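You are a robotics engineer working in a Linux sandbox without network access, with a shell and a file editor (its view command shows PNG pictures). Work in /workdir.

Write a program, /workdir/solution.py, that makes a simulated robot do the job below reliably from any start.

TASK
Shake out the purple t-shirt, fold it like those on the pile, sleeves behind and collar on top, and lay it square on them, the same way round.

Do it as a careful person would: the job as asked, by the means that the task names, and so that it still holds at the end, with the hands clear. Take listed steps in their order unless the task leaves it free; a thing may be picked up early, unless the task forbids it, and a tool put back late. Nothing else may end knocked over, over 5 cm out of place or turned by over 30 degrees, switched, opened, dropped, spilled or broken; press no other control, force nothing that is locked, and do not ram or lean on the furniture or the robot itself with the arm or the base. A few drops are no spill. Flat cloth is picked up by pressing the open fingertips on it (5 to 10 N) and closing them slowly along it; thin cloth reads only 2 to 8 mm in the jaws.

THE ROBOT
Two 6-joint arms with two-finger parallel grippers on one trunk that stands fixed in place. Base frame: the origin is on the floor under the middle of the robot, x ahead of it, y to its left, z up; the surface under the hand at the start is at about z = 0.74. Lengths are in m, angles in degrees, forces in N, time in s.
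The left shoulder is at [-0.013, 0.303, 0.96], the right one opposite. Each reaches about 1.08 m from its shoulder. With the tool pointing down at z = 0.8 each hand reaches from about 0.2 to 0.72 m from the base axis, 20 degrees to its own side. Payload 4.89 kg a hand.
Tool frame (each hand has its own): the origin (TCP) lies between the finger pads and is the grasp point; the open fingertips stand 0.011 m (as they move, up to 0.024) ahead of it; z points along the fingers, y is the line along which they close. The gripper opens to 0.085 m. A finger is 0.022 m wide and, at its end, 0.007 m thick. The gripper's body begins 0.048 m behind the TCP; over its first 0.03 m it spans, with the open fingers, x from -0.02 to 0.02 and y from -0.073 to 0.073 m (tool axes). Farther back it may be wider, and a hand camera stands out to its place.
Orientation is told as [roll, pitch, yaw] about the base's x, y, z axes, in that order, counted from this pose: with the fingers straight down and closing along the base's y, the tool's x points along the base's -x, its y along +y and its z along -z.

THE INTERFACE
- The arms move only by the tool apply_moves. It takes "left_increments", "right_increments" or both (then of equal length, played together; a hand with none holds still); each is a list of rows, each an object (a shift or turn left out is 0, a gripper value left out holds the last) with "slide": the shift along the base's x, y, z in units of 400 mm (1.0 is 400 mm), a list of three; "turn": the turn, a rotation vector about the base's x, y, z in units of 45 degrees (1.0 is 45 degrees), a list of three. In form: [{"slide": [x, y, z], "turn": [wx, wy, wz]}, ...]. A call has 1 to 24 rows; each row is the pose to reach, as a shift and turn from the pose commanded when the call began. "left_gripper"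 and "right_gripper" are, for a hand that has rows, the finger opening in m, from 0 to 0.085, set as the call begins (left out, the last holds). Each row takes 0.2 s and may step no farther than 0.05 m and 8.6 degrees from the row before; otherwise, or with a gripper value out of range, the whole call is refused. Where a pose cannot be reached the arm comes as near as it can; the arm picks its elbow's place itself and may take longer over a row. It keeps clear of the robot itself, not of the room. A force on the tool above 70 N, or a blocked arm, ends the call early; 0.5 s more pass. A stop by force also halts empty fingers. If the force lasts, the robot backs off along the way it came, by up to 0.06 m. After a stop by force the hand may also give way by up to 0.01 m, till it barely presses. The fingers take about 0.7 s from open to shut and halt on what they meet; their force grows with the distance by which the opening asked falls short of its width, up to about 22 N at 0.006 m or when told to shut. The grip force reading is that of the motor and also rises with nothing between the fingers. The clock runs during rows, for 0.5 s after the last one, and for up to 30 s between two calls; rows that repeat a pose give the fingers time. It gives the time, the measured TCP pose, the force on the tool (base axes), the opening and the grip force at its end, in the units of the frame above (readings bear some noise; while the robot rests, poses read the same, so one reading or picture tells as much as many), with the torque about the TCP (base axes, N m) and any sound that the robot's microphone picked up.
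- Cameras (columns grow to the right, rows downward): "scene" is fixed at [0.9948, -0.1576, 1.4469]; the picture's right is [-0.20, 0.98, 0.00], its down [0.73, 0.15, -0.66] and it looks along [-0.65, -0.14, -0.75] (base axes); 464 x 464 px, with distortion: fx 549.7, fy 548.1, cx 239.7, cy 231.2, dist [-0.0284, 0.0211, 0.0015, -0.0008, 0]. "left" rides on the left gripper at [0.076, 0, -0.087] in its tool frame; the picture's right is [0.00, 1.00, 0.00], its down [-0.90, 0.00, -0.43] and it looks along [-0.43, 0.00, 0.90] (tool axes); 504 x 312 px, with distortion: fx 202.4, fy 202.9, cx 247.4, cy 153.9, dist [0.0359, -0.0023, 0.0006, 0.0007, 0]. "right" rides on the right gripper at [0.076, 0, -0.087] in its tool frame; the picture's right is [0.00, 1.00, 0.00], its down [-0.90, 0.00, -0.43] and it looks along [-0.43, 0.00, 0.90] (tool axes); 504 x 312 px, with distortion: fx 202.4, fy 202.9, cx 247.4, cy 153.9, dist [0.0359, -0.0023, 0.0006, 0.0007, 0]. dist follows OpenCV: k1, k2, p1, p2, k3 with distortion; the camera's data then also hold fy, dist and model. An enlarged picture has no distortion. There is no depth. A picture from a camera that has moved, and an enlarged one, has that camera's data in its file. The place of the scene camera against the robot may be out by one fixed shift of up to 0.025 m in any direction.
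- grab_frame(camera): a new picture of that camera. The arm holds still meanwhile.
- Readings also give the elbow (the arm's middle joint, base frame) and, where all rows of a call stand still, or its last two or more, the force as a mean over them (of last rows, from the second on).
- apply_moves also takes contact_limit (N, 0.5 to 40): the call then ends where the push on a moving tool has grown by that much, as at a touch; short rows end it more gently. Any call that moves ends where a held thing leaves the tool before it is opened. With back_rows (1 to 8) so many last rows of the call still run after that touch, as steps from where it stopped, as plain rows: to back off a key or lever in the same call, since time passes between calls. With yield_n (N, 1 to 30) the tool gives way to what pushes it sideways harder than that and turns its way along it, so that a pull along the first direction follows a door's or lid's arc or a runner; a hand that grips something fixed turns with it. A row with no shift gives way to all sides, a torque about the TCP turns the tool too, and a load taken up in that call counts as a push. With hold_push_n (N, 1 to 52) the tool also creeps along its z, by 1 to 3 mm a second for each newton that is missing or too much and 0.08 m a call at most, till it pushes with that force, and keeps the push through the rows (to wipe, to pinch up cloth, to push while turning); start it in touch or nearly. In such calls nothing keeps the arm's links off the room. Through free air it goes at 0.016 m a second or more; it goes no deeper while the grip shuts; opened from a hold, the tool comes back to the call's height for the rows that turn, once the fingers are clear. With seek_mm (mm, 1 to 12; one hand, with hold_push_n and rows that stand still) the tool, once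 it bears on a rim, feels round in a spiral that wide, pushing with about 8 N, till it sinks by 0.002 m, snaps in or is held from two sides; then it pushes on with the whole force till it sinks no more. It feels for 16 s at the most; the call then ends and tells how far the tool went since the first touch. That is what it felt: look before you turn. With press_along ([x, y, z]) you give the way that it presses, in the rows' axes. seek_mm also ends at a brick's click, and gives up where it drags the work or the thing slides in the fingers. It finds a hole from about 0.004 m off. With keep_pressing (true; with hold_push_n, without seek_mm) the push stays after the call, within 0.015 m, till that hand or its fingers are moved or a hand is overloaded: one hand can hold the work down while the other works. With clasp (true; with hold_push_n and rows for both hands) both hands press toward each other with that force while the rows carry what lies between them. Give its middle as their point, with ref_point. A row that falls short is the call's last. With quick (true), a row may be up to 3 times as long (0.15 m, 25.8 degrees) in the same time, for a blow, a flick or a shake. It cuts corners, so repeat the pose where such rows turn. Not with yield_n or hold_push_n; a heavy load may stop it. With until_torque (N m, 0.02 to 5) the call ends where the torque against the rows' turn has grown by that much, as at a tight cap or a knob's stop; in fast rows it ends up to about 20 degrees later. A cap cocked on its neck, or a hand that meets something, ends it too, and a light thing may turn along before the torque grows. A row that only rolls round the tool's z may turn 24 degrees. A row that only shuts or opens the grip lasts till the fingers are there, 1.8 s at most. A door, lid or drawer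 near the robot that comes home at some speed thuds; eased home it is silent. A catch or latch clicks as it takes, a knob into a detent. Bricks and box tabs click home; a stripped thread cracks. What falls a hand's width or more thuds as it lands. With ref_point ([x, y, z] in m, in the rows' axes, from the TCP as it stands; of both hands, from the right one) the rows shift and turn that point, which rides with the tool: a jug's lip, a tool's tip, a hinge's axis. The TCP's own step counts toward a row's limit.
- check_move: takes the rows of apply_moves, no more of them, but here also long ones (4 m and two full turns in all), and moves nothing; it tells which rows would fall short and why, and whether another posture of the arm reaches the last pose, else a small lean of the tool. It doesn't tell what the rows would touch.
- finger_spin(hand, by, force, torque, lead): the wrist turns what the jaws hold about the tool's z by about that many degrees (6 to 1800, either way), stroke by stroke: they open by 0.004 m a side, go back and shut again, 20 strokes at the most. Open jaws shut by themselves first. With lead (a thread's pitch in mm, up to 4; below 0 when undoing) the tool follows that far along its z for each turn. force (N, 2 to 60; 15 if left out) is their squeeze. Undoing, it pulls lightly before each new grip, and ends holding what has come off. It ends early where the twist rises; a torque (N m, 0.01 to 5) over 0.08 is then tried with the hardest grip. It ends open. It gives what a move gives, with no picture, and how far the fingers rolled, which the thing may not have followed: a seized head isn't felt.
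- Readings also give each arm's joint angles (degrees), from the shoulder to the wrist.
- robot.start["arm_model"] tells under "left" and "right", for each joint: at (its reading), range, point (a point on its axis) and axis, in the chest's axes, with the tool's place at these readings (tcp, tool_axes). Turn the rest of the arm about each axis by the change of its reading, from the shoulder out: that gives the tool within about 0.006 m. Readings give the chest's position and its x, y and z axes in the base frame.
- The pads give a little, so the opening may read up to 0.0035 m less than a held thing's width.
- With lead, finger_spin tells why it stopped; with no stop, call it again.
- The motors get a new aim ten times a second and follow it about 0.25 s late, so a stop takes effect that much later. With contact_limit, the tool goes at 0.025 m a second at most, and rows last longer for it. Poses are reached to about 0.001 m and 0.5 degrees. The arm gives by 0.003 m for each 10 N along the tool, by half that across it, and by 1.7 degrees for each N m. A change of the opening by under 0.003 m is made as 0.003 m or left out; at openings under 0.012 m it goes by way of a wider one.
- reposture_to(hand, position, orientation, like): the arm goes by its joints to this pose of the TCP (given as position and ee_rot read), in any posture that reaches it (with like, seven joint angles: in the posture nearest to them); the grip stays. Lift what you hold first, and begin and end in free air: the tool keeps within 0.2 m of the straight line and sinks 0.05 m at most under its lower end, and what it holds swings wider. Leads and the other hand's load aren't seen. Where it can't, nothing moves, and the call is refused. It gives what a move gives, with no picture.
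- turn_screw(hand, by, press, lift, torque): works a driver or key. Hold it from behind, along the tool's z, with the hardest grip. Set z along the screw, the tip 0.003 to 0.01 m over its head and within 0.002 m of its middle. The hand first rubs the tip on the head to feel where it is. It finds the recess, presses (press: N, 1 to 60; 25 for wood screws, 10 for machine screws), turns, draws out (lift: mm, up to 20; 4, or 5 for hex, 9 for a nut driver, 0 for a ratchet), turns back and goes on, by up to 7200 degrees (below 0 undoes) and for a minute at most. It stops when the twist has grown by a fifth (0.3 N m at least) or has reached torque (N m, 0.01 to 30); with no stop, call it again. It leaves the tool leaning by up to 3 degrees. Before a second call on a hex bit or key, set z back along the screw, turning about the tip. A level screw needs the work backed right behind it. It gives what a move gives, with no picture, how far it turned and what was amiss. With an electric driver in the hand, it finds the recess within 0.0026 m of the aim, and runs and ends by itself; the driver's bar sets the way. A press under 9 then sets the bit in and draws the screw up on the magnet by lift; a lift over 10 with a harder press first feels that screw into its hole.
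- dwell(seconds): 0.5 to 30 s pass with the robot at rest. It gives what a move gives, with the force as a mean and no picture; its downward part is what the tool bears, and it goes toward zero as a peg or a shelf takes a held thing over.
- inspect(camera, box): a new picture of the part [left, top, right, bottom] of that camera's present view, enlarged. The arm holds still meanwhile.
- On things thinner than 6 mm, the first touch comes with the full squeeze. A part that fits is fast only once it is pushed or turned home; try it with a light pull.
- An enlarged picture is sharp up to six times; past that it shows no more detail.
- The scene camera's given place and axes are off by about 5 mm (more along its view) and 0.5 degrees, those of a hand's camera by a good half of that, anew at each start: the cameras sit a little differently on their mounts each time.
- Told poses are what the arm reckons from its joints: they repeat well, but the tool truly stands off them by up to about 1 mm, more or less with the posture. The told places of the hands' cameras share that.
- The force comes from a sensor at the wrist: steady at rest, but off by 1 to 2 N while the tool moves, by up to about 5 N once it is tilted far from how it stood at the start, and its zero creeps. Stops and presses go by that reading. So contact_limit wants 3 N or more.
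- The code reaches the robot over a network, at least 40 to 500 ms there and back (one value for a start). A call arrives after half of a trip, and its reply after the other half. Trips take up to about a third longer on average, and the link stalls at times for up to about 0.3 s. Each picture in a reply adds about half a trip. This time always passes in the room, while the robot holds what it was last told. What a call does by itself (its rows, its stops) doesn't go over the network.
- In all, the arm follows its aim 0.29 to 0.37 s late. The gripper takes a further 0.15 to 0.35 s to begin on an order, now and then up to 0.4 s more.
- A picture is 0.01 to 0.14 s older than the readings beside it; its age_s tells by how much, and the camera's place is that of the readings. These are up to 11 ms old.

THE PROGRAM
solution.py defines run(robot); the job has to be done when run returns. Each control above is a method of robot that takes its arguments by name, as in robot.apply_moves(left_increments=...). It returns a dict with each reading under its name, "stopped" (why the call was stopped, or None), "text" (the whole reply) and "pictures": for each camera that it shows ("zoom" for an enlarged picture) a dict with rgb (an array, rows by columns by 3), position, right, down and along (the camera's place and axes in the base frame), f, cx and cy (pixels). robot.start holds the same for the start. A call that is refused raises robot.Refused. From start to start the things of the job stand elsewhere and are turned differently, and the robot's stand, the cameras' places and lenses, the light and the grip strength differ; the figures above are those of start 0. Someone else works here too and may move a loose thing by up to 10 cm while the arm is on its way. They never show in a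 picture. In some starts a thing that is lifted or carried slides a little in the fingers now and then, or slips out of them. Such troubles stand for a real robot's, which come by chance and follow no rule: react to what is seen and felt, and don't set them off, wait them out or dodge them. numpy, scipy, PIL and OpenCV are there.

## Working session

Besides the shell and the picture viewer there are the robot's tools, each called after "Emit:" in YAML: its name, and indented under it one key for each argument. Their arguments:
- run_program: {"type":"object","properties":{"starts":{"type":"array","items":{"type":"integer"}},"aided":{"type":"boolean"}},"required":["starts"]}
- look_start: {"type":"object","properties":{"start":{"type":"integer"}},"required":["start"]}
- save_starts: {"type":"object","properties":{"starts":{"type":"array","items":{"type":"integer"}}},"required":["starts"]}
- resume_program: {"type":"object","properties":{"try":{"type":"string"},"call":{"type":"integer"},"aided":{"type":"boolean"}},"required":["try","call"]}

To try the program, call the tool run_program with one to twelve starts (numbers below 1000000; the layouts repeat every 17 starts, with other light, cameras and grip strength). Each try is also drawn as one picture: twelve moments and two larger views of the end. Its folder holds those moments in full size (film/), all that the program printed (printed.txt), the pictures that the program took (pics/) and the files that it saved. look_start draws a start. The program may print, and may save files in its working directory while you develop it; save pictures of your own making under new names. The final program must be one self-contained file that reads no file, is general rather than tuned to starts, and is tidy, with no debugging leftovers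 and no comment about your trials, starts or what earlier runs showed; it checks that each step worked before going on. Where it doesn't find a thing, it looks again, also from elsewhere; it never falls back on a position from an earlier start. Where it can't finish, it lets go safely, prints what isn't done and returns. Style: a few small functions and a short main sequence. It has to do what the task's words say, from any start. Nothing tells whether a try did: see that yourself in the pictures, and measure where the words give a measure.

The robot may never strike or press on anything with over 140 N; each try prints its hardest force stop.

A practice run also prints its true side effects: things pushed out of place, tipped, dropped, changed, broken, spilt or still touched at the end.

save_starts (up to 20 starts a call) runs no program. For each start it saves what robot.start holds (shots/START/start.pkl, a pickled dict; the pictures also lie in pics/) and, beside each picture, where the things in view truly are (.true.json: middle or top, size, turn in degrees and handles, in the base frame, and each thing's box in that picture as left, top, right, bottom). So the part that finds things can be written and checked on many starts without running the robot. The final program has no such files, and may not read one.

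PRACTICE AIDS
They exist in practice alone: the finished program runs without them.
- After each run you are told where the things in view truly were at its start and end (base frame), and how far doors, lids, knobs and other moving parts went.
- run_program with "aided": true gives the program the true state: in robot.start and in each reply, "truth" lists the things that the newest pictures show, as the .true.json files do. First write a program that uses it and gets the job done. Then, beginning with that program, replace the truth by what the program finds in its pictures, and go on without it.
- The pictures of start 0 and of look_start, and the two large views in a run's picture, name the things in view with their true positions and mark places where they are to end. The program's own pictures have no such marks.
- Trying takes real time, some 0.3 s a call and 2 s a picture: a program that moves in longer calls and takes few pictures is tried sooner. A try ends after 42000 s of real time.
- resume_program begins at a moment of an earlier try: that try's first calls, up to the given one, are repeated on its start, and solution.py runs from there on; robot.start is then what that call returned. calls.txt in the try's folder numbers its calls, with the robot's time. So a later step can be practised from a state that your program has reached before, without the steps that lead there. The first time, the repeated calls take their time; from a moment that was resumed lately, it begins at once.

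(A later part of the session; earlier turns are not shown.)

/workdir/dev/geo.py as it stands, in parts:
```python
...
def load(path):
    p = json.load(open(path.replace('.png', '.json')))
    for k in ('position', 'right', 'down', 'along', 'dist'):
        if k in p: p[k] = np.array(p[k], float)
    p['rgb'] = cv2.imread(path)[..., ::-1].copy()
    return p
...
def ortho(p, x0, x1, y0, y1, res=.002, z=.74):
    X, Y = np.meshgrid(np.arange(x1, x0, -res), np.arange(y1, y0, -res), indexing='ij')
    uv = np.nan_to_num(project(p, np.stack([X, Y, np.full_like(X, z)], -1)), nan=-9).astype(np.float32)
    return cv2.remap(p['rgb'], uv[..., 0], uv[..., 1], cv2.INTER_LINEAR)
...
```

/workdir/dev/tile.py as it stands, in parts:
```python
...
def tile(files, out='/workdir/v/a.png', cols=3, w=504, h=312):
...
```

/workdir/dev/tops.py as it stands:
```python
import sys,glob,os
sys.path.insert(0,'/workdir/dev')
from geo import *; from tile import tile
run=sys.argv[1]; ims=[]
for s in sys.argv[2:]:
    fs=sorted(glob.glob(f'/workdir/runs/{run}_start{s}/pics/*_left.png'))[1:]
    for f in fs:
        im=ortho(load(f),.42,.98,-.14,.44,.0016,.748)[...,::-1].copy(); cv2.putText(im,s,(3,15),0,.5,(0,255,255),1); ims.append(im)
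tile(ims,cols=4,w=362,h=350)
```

View /workdir/runs/007_start171/film.png

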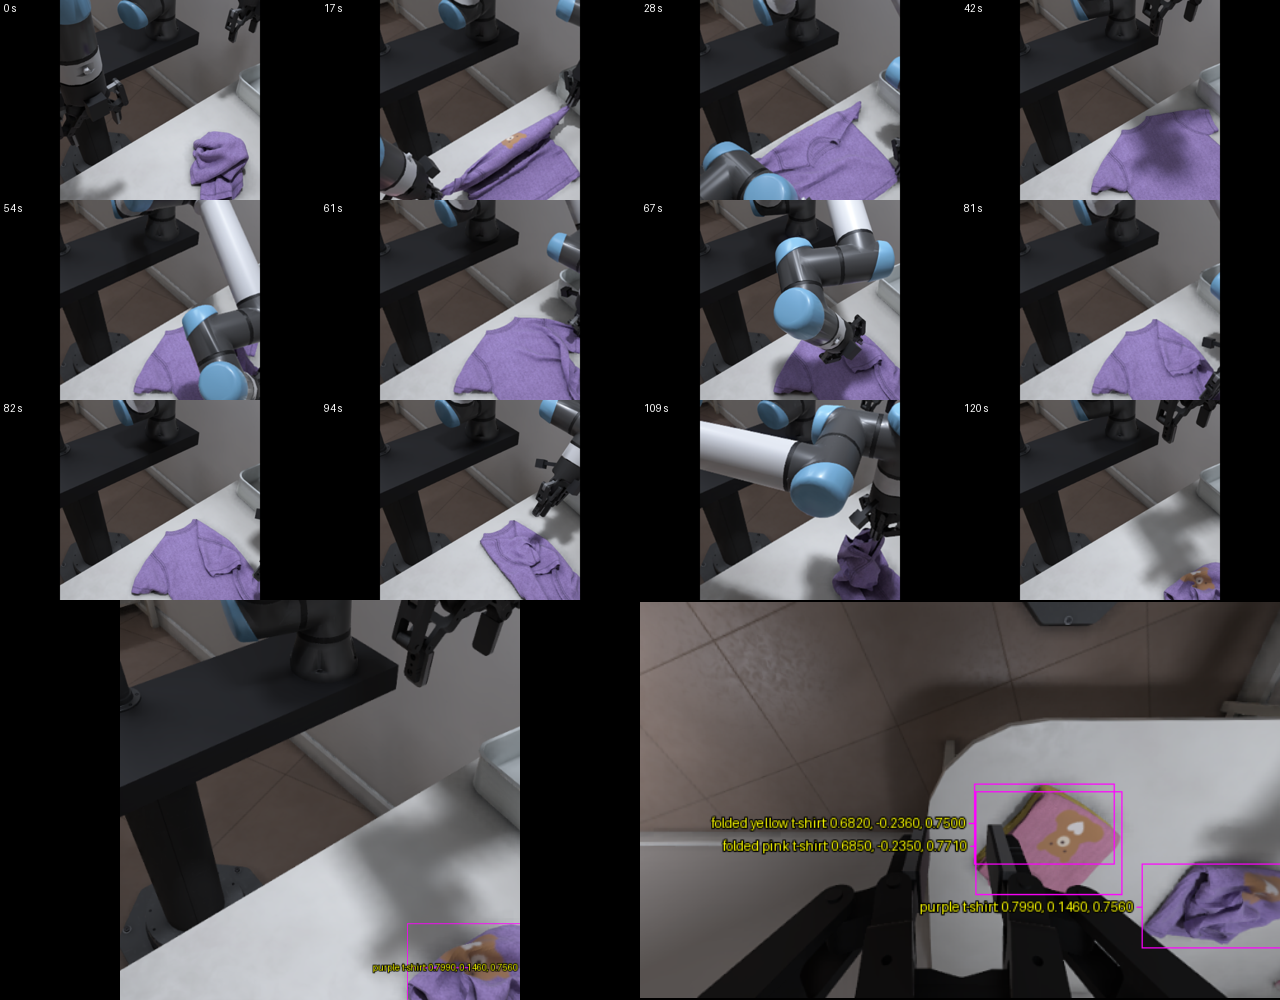

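```bash
cd /workdir; python3 dev/tops.py 007 171 137 1 35; cat runs/007_start171/printed.txt | tail -30; cat shots/0/pics/000_left.true.json
```

```text
[pressed] t=25.9 r=578  | l [0.763, 0.238, 0.766] Fz5.4 w0.04 | r [0.726, -0.075, 0.765] Fz3.6 w0.0404
[pinched] t=28.1 r=627  | l [0.763, 0.238, 0.767] Fz6.4 w0.0024 | r [0.725, -0.075, 0.766] Fz6.5 w0.0016
[carried] t=35.4 r=801  | l [0.894, 0.309, 0.77] Fz-0.1 w0.0024 | r [0.895, -0.009, 0.771] Fz-0.1 w0.0016
   T [[0.9, 0.303, 0.742], [0.9, -0.006, 0.749], [0.578, -0.07, 0.742], [0.577, 0.394, 0.752]] [0.484, 0.158, 0.742] 0.766 0.97
   hem [0.9   0.303 0.742]
[down] t=46.2 r=878  | l [0.795, 0.306, 0.768] Fz1.3 w0.0404 | r [0.461, -0.4, 1.061] Fz0.1 w0.0296
[pressed] t=47.5 r=896  | l [0.796, 0.306, 0.765] Fz6.6 w0.0408 | r [0.461, -0.4, 1.061] Fz0.0 w0.0296
[pinched] t=49.3 r=939  | l [0.796, 0.306, 0.767] Fz5.2 w0.0024 | r [0.461, -0.4, 1.061] Fz0.2 w0.0296
[carried] t=52.4 r=1011  | l [0.791, 0.153, 0.786] Fz1.0 w0.002 | r [0.461, -0.4, 1.061] Fz0.1 w0.0296
[down] t=58.1 r=1076  | l [0.662, 0.351, 0.768] Fz0.2 w0.04 | r [0.461, -0.4, 1.061] Fz-0.3 w0.0296
[pressed] t=59.4 r=1108  | l [0.663, 0.351, 0.765] Fz6.5 w0.0404 | r [0.461, -0.4, 1.061] Fz-0.3 w0.0296
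[pinched] t=61.2 r=1155  | l [0.663, 0.35, 0.766] Fz7.1 w0.0024 | r [0.461, -0.4, 1.061] Fz-0.5 w0.0296
[carried] t=64.3 r=1228  | l [0.668, 0.128, 0.785] Fz1.2 w0.0024 | r [0.461, -0.4, 1.061] Fz-0.2 w0.0296
   T [[0.891, 0.177, 0.762], [0.907, 0.011, 0.75], [0.583, -0.065, 0.743], [0.673, 0.133, 0.755]] [0.496, 0.171, 0.742] 0.783 0.7
   hem [0.907 0.011 0.75 ]
[down] t=73.8 r=1285  | l [0.789, -0.004, 0.768] Fz0.6 w0.0408 | r [0.459, -0.4, 1.06] Fz-0.2 w0.0296
[pressed] t=75.1 r=1310  | l [0.789, -0.004, 0.765] Fz5.4 w0.0408 | r [0.459, -0.4, 1.06] Fz-0.1 w0.0296
[pinched] t=77.2 r=1358  | l [0.79, -0.004, 0.766] Fz6.3 w0.0 | r [0.459, -0.4, 1.06] Fz-0.2 w0.0296
[carried] t=79.4 r=1391  | l [0.79, 0.148, 0.785] Fz0.4 w0.0 | r [0.459, -0.4, 1.06] Fz-0.1 w0.0296
[down] t=85.5 r=1444  | l [0.581, -0.069, 0.768] Fz1.1 w0.04 | r [0.459, -0.4, 1.06] Fz-0.3 w0.0296
[pressed] t=86.8 r=1467  | l [0.582, -0.069, 0.765] Fz6.3 w0.04 | r [0.459, -0.4, 1.06] Fz-0.2 w0.0296
[pinched] t=88.8 r=1520  | l [0.582, -0.069, 0.767] Fz4.9 w0.0024 | r [0.459, -0.4, 1.06] Fz-0.1 w0.0296
[carried] t=91.9 r=1593  | l [0.597, 0.209, 0.786] Fz0.0 w0.0024 | r [0.459, -0.4, 1.06] Fz-0.7 w0.0296
   T [[0.899, 0.144, 0.758], [0.908, 0.057, 0.756], [0.604, 0.196, 0.752], [0.677, 0.119, 0.753]] [0.501, 0.157, 0.742] 0.78 0.49
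[down] t=103.5 r=1665  | l [0.46, 0.399, 1.06] Fz0.8 w0.0852 | r [0.513, 0.157, 0.772] Fz-0.2 w0.0496
[pressed] t=104.7 r=1683  | l [0.46, 0.399, 1.06] Fz0.3 w0.0852 | r [0.513, 0.157, 0.765] Fz0.4 w0.0496
[pinched] t=106.8 r=1732  | l [0.46, 0.399, 1.06] Fz0.1 w0.0852 | r [0.513, 0.157, 0.767] Fz5.7 w0.002
[carried] t=109.4 r=1784  | l [0.46, 0.399, 1.06] Fz0.0 w0.0852 | r [0.7, 0.152, 0.944] Fz-0.5 w0.002
[carried] t=111.9 r=1838  | l [0.46, 0.399, 1.06] Fz0.6 w0.0852 | r [0.877, 0.146, 0.785] Fz0.2 w0.002
   T [[0.895, 0.142, 0.756], [0.909, 0.057, 0.755], [0.77, 0.163, 0.76], [0.75, 0.132, 0.757]] [0.871, 0.149, 0.759] 0.8 0.26
{"time_s": 0.0, "things": [{"name": "purple t-shirt", "centre": [0.731, -0.352, 0.775], "corners": [[0.793, -0.44, 0.742], [0.798, -0.286, 0.747], [0.664, -0.272, 0.747], [0.651, -0.441, 0.751]], "top_z": 0.857, "own_corners": [[0.767, -0.326, 0.741], [0.746, -0.375, 0.742], [0.656, -0.44, 0.741], [0.718, -0.283, 0.741]], "lies_open": 0.18, "neck": [0.71, -0.372, 0.796], "box": [37, 148, 150, 231]}, {"name": "folded pink t-shirt", "centre": [0.453, -0.656, 0.771], "size": [0.189, 0.229, 0.021], "yaw": -153.0, "tilt": 0, "foot_top_z": [0.761, 0.782]}, {"name": "folded yellow t-shirt", "centre": [0.45, -0.659, 0.75], "size": [0.189, 0.229, 0.021], "yaw": -154.0, "tilt": 0, "foot_top_z": [0.738, 0.762]}]}
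```

View /workdir/v/a.png

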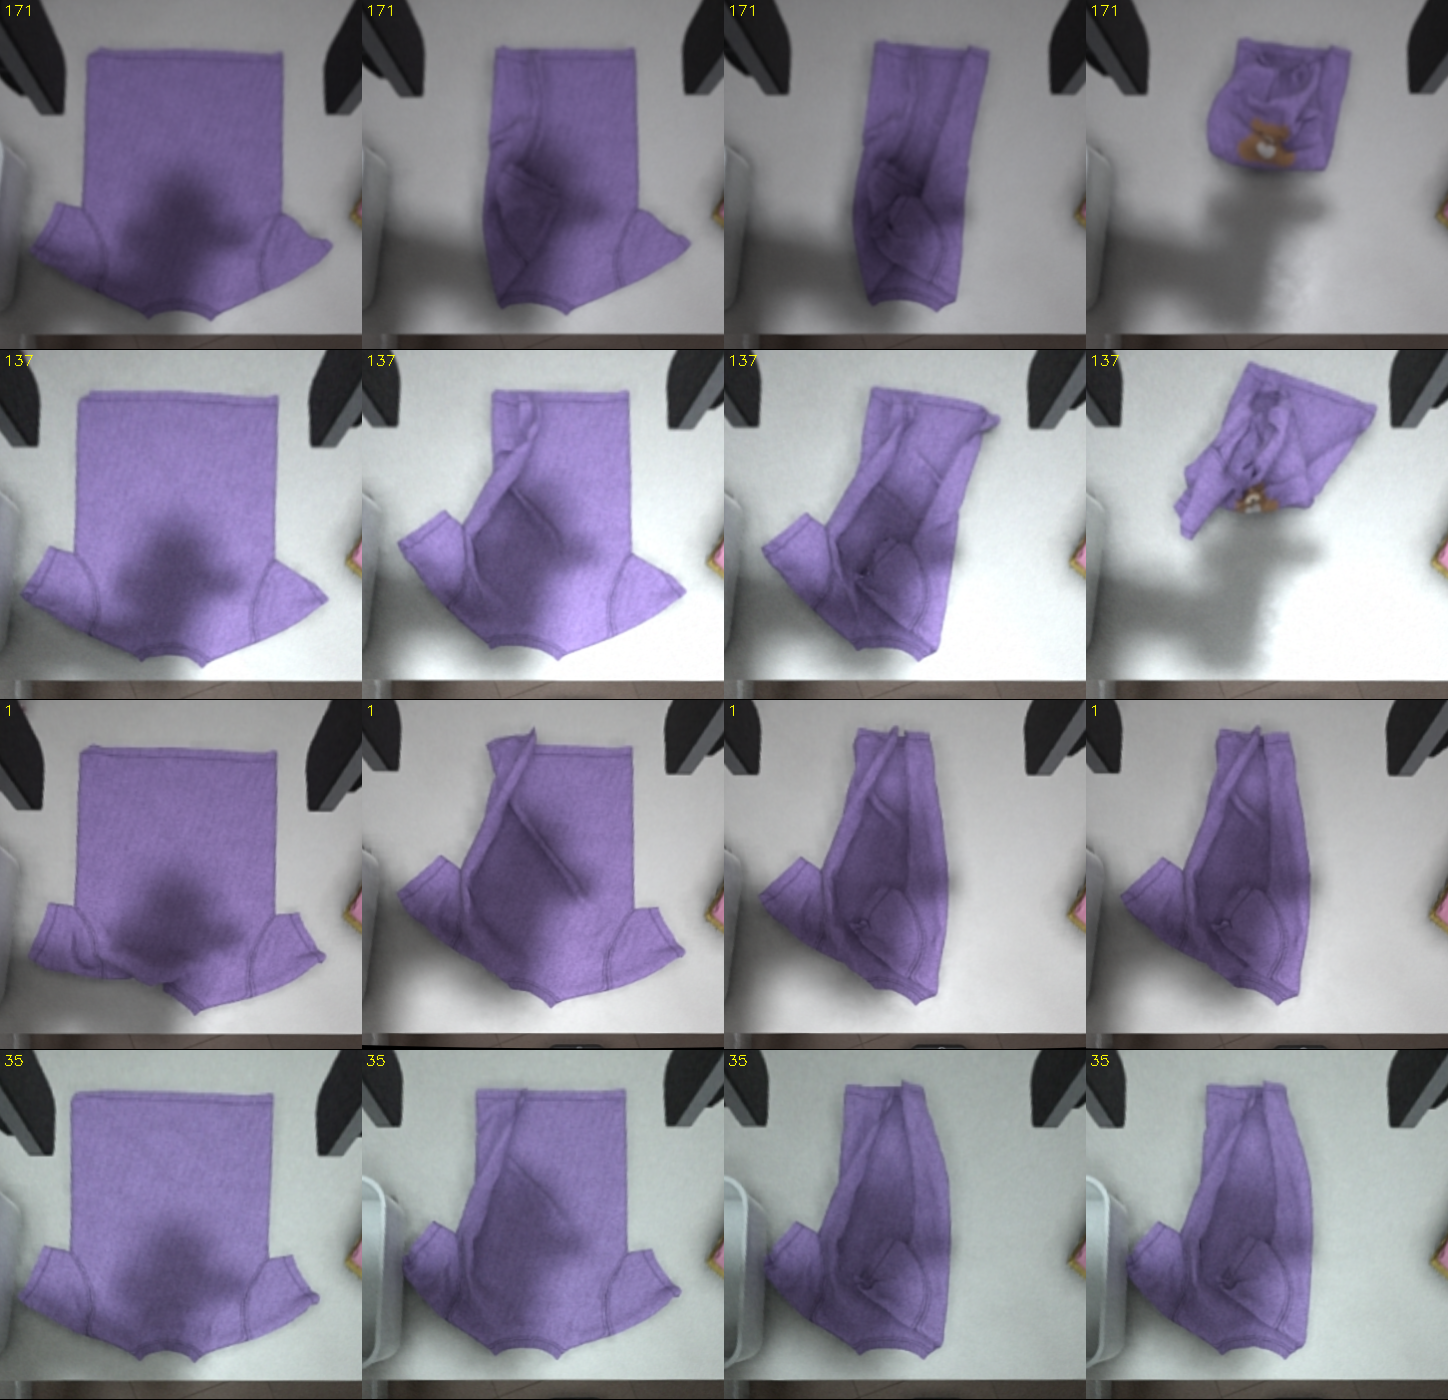

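```bash
cd /workdir; cat > dev/lay.py <<'E'
import json,glob,numpy as np
L={}
for k in range(17):
    T={}
    for f in glob.glob(f'/workdir/shots/{k}/pics/*.true.json'):
        for t in json.load(open(f))['things']: T[t['name']]=t
    L[k]=T
if __name__=='__main__':
  for k,T in L.items():
    p=T.get('folded pink t-shirt'); h=T.get('purple t-shirt'); tub=[v for n,v in T.items() if 'tub' in n]
    if not p: print(k,'no pile',list(T)); continue
    c=np.array(p['centre'][:2]); a=np.radians(p['yaw']+90); v=np.array([np.cos(a),np.sin(a)]); e=np.array([-v[1],v[0]])
    out=[]
    for B in (np.array([.06,.42]),np.array([.06,-.42])):
        out.append([round(float(np.linalg.norm(c+x*.085*e+y*.10*v-B)),2) for x,y in ((1,-1),(1,0),(1,1),(-1,-1),(-1,1))])
    print(k,c,round(np.degrees(a)),'L NL,ML,FL,NR,FR',out[0],'R',out[1],'heap',h and h['centre'][:2],'tub',tub and tub[0]['centre'][:2])
E
python3 dev/lay.py
```

```text
0 [ 0.453 -0.656] -63 L NL,ML,FL,NR,FR [1.04, 1.14, 1.24, 1.06, 1.26] R [0.44, 0.51, 0.59, 0.33, 0.51] heap [0.731, -0.352] tub []
1 [ 0.685 -0.235] -31 L NL,ML,FL,NR,FR [0.79, 0.89, 0.99, 0.84, 1.03] R [0.66, 0.72, 0.78, 0.52, 0.67] heap [0.669, 0.165] tub [0.624, 0.552]
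2 [ 0.417 -0.608] -44 L NL,ML,FL,NR,FR [0.96, 1.05, 1.15, 1.04, 1.22] R [0.35, 0.43, 0.53, 0.29, 0.49] heap [0.678, -0.335] tub []
3 [ 0.706 -0.168] -30 L NL,ML,FL,NR,FR [0.76, 0.86, 0.96, 0.8, 0.99] R [0.71, 0.76, 0.82, 0.57, 0.7] heap [0.716, 0.218] tub [0.711, 0.566]
4 [ 0.442 -0.67 ] -33 L NL,ML,FL,NR,FR [1.02, 1.11, 1.19, 1.14, 1.29] R [0.37, 0.46, 0.56, 0.37, 0.56] heap [0.696, -0.387] tub []
5 [ 0.585 -0.243] 19 L NL,ML,FL,NR,FR [0.74, 0.77, 0.81, 0.9, 0.96] R [0.46, 0.56, 0.66, 0.46, 0.66] heap [0.616, 0.168] tub [0.602, 0.562]
6 [ 0.38  -0.522] -31 L NL,ML,FL,NR,FR [0.86, 0.94, 1.02, 0.98, 1.13] R [0.28, 0.36, 0.46, 0.23, 0.43] heap [0.696, -0.25] tub []
7 [ 0.668 -0.132] 15 L NL,ML,FL,NR,FR [0.7, 0.75, 0.81, 0.85, 0.95] R [0.6, 0.69, 0.79, 0.56, 0.76] heap [0.666, 0.242] tub [0.638, 0.634]
8 [ 0.412 -0.58 ] -23 L NL,ML,FL,NR,FR [0.93, 1.0, 1.07, 1.06, 1.19] R [0.3, 0.39, 0.49, 0.3, 0.5] heap [0.677, -0.331] tub []
9 [ 0.452 -0.6  ] -31 L NL,ML,FL,NR,FR [0.96, 1.04, 1.13, 1.07, 1.22] R [0.35, 0.45, 0.55, 0.33, 0.53] heap [0.677, -0.331] tub []
10 [ 0.748 -0.168] 15 L NL,ML,FL,NR,FR [0.78, 0.84, 0.9, 0.93, 1.03] R [0.65, 0.75, 0.84, 0.63, 0.83] heap [0.719, 0.215] tub [0.735, 0.61]
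11 [ 0.447 -0.571] -57 L NL,ML,FL,NR,FR [0.95, 1.05, 1.15, 0.99, 1.18] R [0.4, 0.47, 0.55, 0.28, 0.46] heap [0.731, -0.281] tub []
12 [ 0.477 -0.58 ] -23 L NL,ML,FL,NR,FR [0.95, 1.03, 1.1, 1.08, 1.21] R [0.36, 0.46, 0.56, 0.35, 0.55] heap [0.731, -0.281] tub []
13 [ 0.454 -0.589] -25 L NL,ML,FL,NR,FR [0.95, 1.03, 1.1, 1.08, 1.21] R [0.34, 0.44, 0.54, 0.34, 0.53] heap [0.696, -0.321] tub []
14 [ 0.405 -0.557] -44 L NL,ML,FL,NR,FR [0.91, 1.0, 1.09, 0.99, 1.16] R [0.33, 0.41, 0.5, 0.25, 0.45] heap [0.696, -0.321] tub []
15 [ 0.621 -0.225] -25 L NL,ML,FL,NR,FR [0.73, 0.82, 0.92, 0.81, 0.98] R [0.6, 0.66, 0.72, 0.46, 0.62] heap [0.616, 0.142] tub [0.586, 0.518]
16 [ 0.463 -0.52 ] -15 L NL,ML,FL,NR,FR [0.89, 0.96, 1.03, 1.04, 1.15] R [0.33, 0.43, 0.52, 0.32, 0.52] heap [0.713, -0.229] tub []
```

```bash
cd /workdir; cat > dev/ov.py <<'E'
import sys,glob; sys.path.insert(0,'/workdir/dev')
from geo import *; from tile import tile; from lay import L
ims=[]
for k in map(int,sys.argv[1:]):
    T=L[k%17]; h=T['purple t-shirt']; c=h['centre']; print(k,h['own_corners'],h['neck'])
    for cam in ('scene','left','right'):
        im=ortho(load(f'/workdir/shots/{k}/pics/000_{cam}.png'),c[0]-.6,c[0]+.6,c[1]-.6,c[1]+.6,.0025)[...,::-1].copy()
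        for i,p in enumerate(h['own_corners']+[h['neck']]):
            cv2.putText(im,'HHSSN'[i],(int((c[1]+.6-p[1])/.0025)-4,int((c[0]+.6-p[0])/.0025)+4),0,.4,(0,255,255),1)
        ims.append(im)
tile(ims,cols=3,w=480,h=480)
E
python3 dev/ov.py 6 4; python3 - <<'E'
import pickle
s=pickle.load(open('/workdir/shots/6/start.pkl','rb'))
print(s['arm_model']['left'])
E
```

```text
6 [[0.636, -0.199, 0.741], [0.693, -0.243, 0.741], [0.661, -0.354, 0.741], [0.711, -0.158, 0.741]] [0.739, -0.327, 0.745]
4 [[0.732, -0.361, 0.741], [0.71, -0.411, 0.742], [0.621, -0.476, 0.741], [0.683, -0.318, 0.741]] [0.675, -0.408, 0.796]
{'at': [22.68, 15.18, 0.0, 87.31, 102.42, 89.98, 22.66], 'range': [[-170.0, 170.0], [-95.0, 112.0], [0.0, 0.0], [2.0, 164.0], [-66.0, 273.0], [-170.0, 170.0], [-175.0, 175.0]], 'point': [[0.06, 0.42, 0.0], [0.0068, 0.2927, 0.0], [0.0068, 0.2927, 0.0], [0.16, 0.3706, 0.4102], [0.5131, 0.2231, 0.3254], [0.4642, 0.1059, 0.3254], [0.5563, 0.0674, 0.2253]], 'axis': [[0.0, 0.0, -1.0], [0.3855, 0.9227, 0.0], [0.0, 0.0, 0.0], [0.3855, 0.9227, 0.0], [-0.3855, -0.9227, 0.0], [0.9227, -0.3855, -0.0012], [0.0012, -0.0002, 1.0]], 'slides': [False, False, False, False, False, False, False], 'tcp': [0.5562, 0.0674, 0.0832], 'tool_axes': [[-1.0, 0.0003, 0.0012], [0.0003, 1.0, 0.0002], [-0.0012, 0.0002, -1.0]]}
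```

View /workdir/v/a.png

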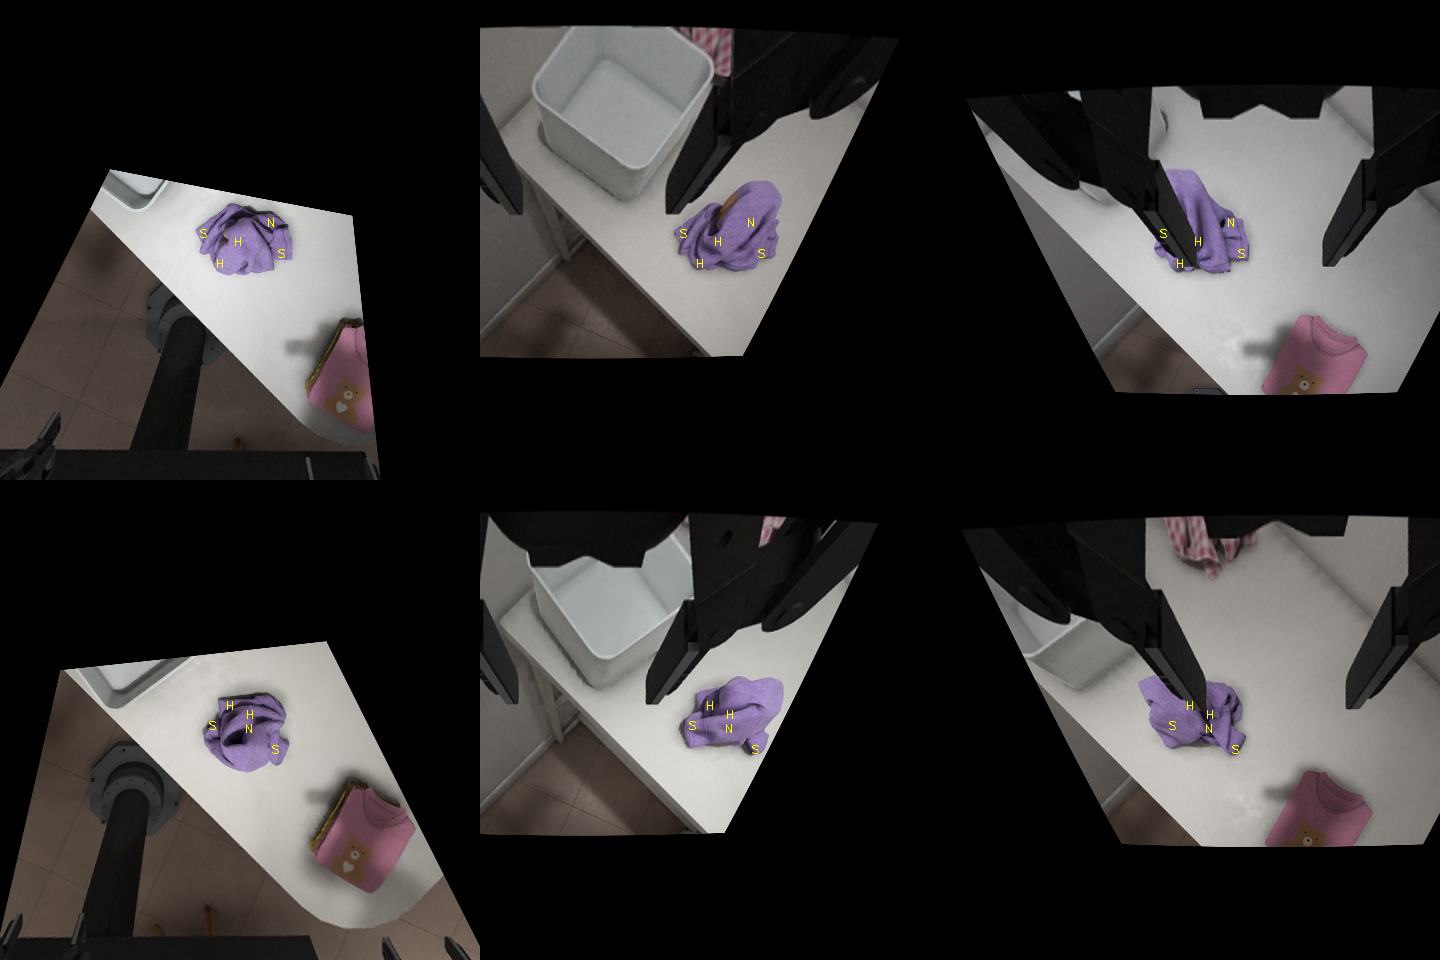

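```bash
cd /workdir; cat > dev/col.py <<'E'
import sys,glob; sys.path.insert(0,'/workdir/dev')
from geo import *; from tile import tile
ims=[]
fs=[f'/workdir/shots/{k}/pics/000_{c}.png' for k,c in ((0,'right'),(3,'scene'),(18,'left'),(52,'right'),(86,'right'),(120,'scene'),(137,'right'),(188,'right'),(9,'right'))]+[sorted(glob.glob(f'/workdir/runs/007_start{s}/pics/*_left.png'))[-1] for s in (171,103,52)]
for f in fs:
    im=cv2.imread(f); x=cv2.GaussianBlur(im.astype(np.float32),(0,0),.7); b,g,r=x.transpose(2,0,1); s=b+g+r+40
    pur=((b-g)/s>.075)&(b>r)
    pink=((r-g)/s>.11)&(b>g)&(r>b)
    org=((r-b)/s>.17)&(g>b)
    o=im.copy(); o[pur]=(255,0,0); o[pink]=(255,0,255); o[org]=(0,200,255); ims+= [im,o]
tile(ims,cols=4,w=378,h=234)
E
python3 dev/col.py
```

```text
(no output)
```

View /workdir/v/a.png

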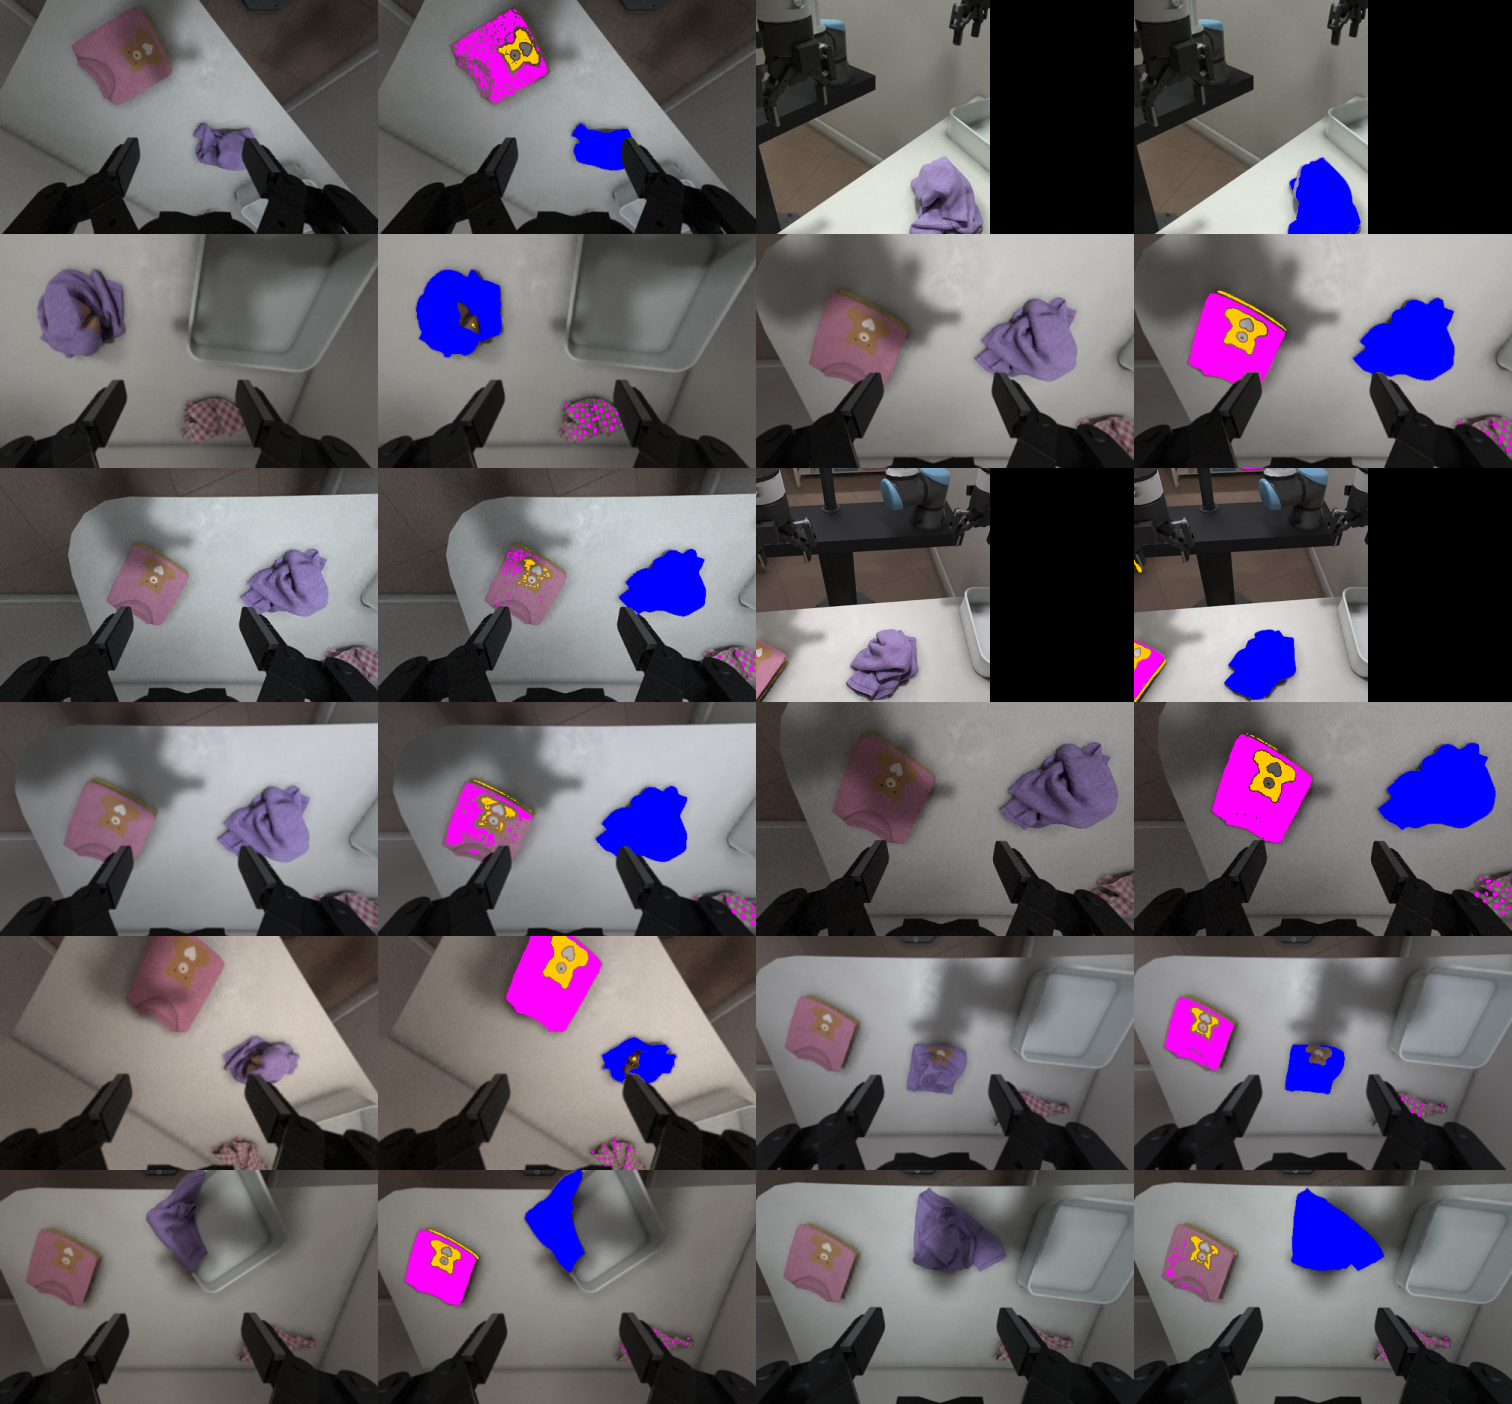

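Emit:
save_starts:
  starts: [23,40,57,74,91,108,125,142,159,176,193]

```text
shots/23: start.pkl, pics/000_scene.true.json, pics/000_right.true.json, pics/000_left.true.json
shots/40: start.pkl, pics/000_scene.true.json, pics/000_right.true.json, pics/000_left.true.json
shots/57: start.pkl, pics/000_scene.true.json, pics/000_right.true.json, pics/000_left.true.json
shots/74: start.pkl, pics/000_scene.true.json, pics/000_right.true.json, pics/000_left.true.json
shots/91: start.pkl, pics/000_scene.true.json, pics/000_right.true.json, pics/000_left.true.json
shots/108: start.pkl, pics/000_scene.true.json, pics/000_right.true.json, pics/000_left.true.json
shots/125: start.pkl, pics/000_scene.true.json, pics/000_right.true.json, pics/000_left.true.json
shots/142: start.pkl, pics/000_scene.true.json, pics/000_right.true.json, pics/000_left.true.json
shots/159: start.pkl, pics/000_scene.true.json, pics/000_right.true.json, pics/000_left.true.json
shots/176: start.pkl, pics/000_scene.true.json, pics/000_right.true.json, pics/000_left.true.json
shots/193: start.pkl, pics/000_scene.true.json, pics/000_right.true.json, pics/000_left.true.json
```

```bash
cd /workdir; python3 - <<'E'
import sys; sys.path.insert(0,'dev')
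from lay import L
for k in (1,3,5,7,10,15): print([v for n,v in L[k].items() if 'tub' in n])
E
tail -5 runs/007_start171/calls.txt | cut -c1-400
```

```text
[{'name': 'washing tub', 'centre': [0.624, 0.552, 0.782], 'size': [0.27, 0.26, 0.085], 'yaw': -97.0, 'tilt': 0, 'foot_top_z': [0.74, 0.825], 'box': [259, -10, 491, 186]}]
[{'name': 'washing tub', 'centre': [0.711, 0.566, 0.782], 'size': [0.27, 0.26, 0.085], 'yaw': -110.0, 'tilt': 0, 'foot_top_z': [0.74, 0.825], 'box': [205, 89, 388, 245]}]
[{'name': 'washing tub', 'centre': [0.602, 0.562, 0.782], 'size': [0.27, 0.26, 0.085], 'yaw': -78.0, 'tilt': 0, 'foot_top_z': [0.74, 0.825], 'box': [212, -7, 398, 173]}]
[{'name': 'washing tub', 'centre': [0.638, 0.634, 0.782], 'size': [0.27, 0.26, 0.085], 'yaw': -99.0, 'tilt': 0, 'foot_top_z': [0.74, 0.825], 'box': [275, 68, 512, 245]}]
[{'name': 'washing tub', 'centre': [0.735, 0.61, 0.782], 'size': [0.27, 0.26, 0.085], 'yaw': -99.0, 'tilt': 0, 'foot_top_z': [0.74, 0.825], 'box': [248, 105, 455, 261]}]
[{'name': 'washing tub', 'centre': [0.586, 0.518, 0.782], 'size': [0.27, 0.26, 0.085], 'yaw': -91.0, 'tilt': 0, 'foot_top_z': [0.74, 0.825], 'box': [220, -7, 409, 156]}]
61 113.4 s apply_moves
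62 114.7 s apply_moves
63 119.3 s apply_moves
64 119.4 s grab_frame
65 119.5 s inspect
```

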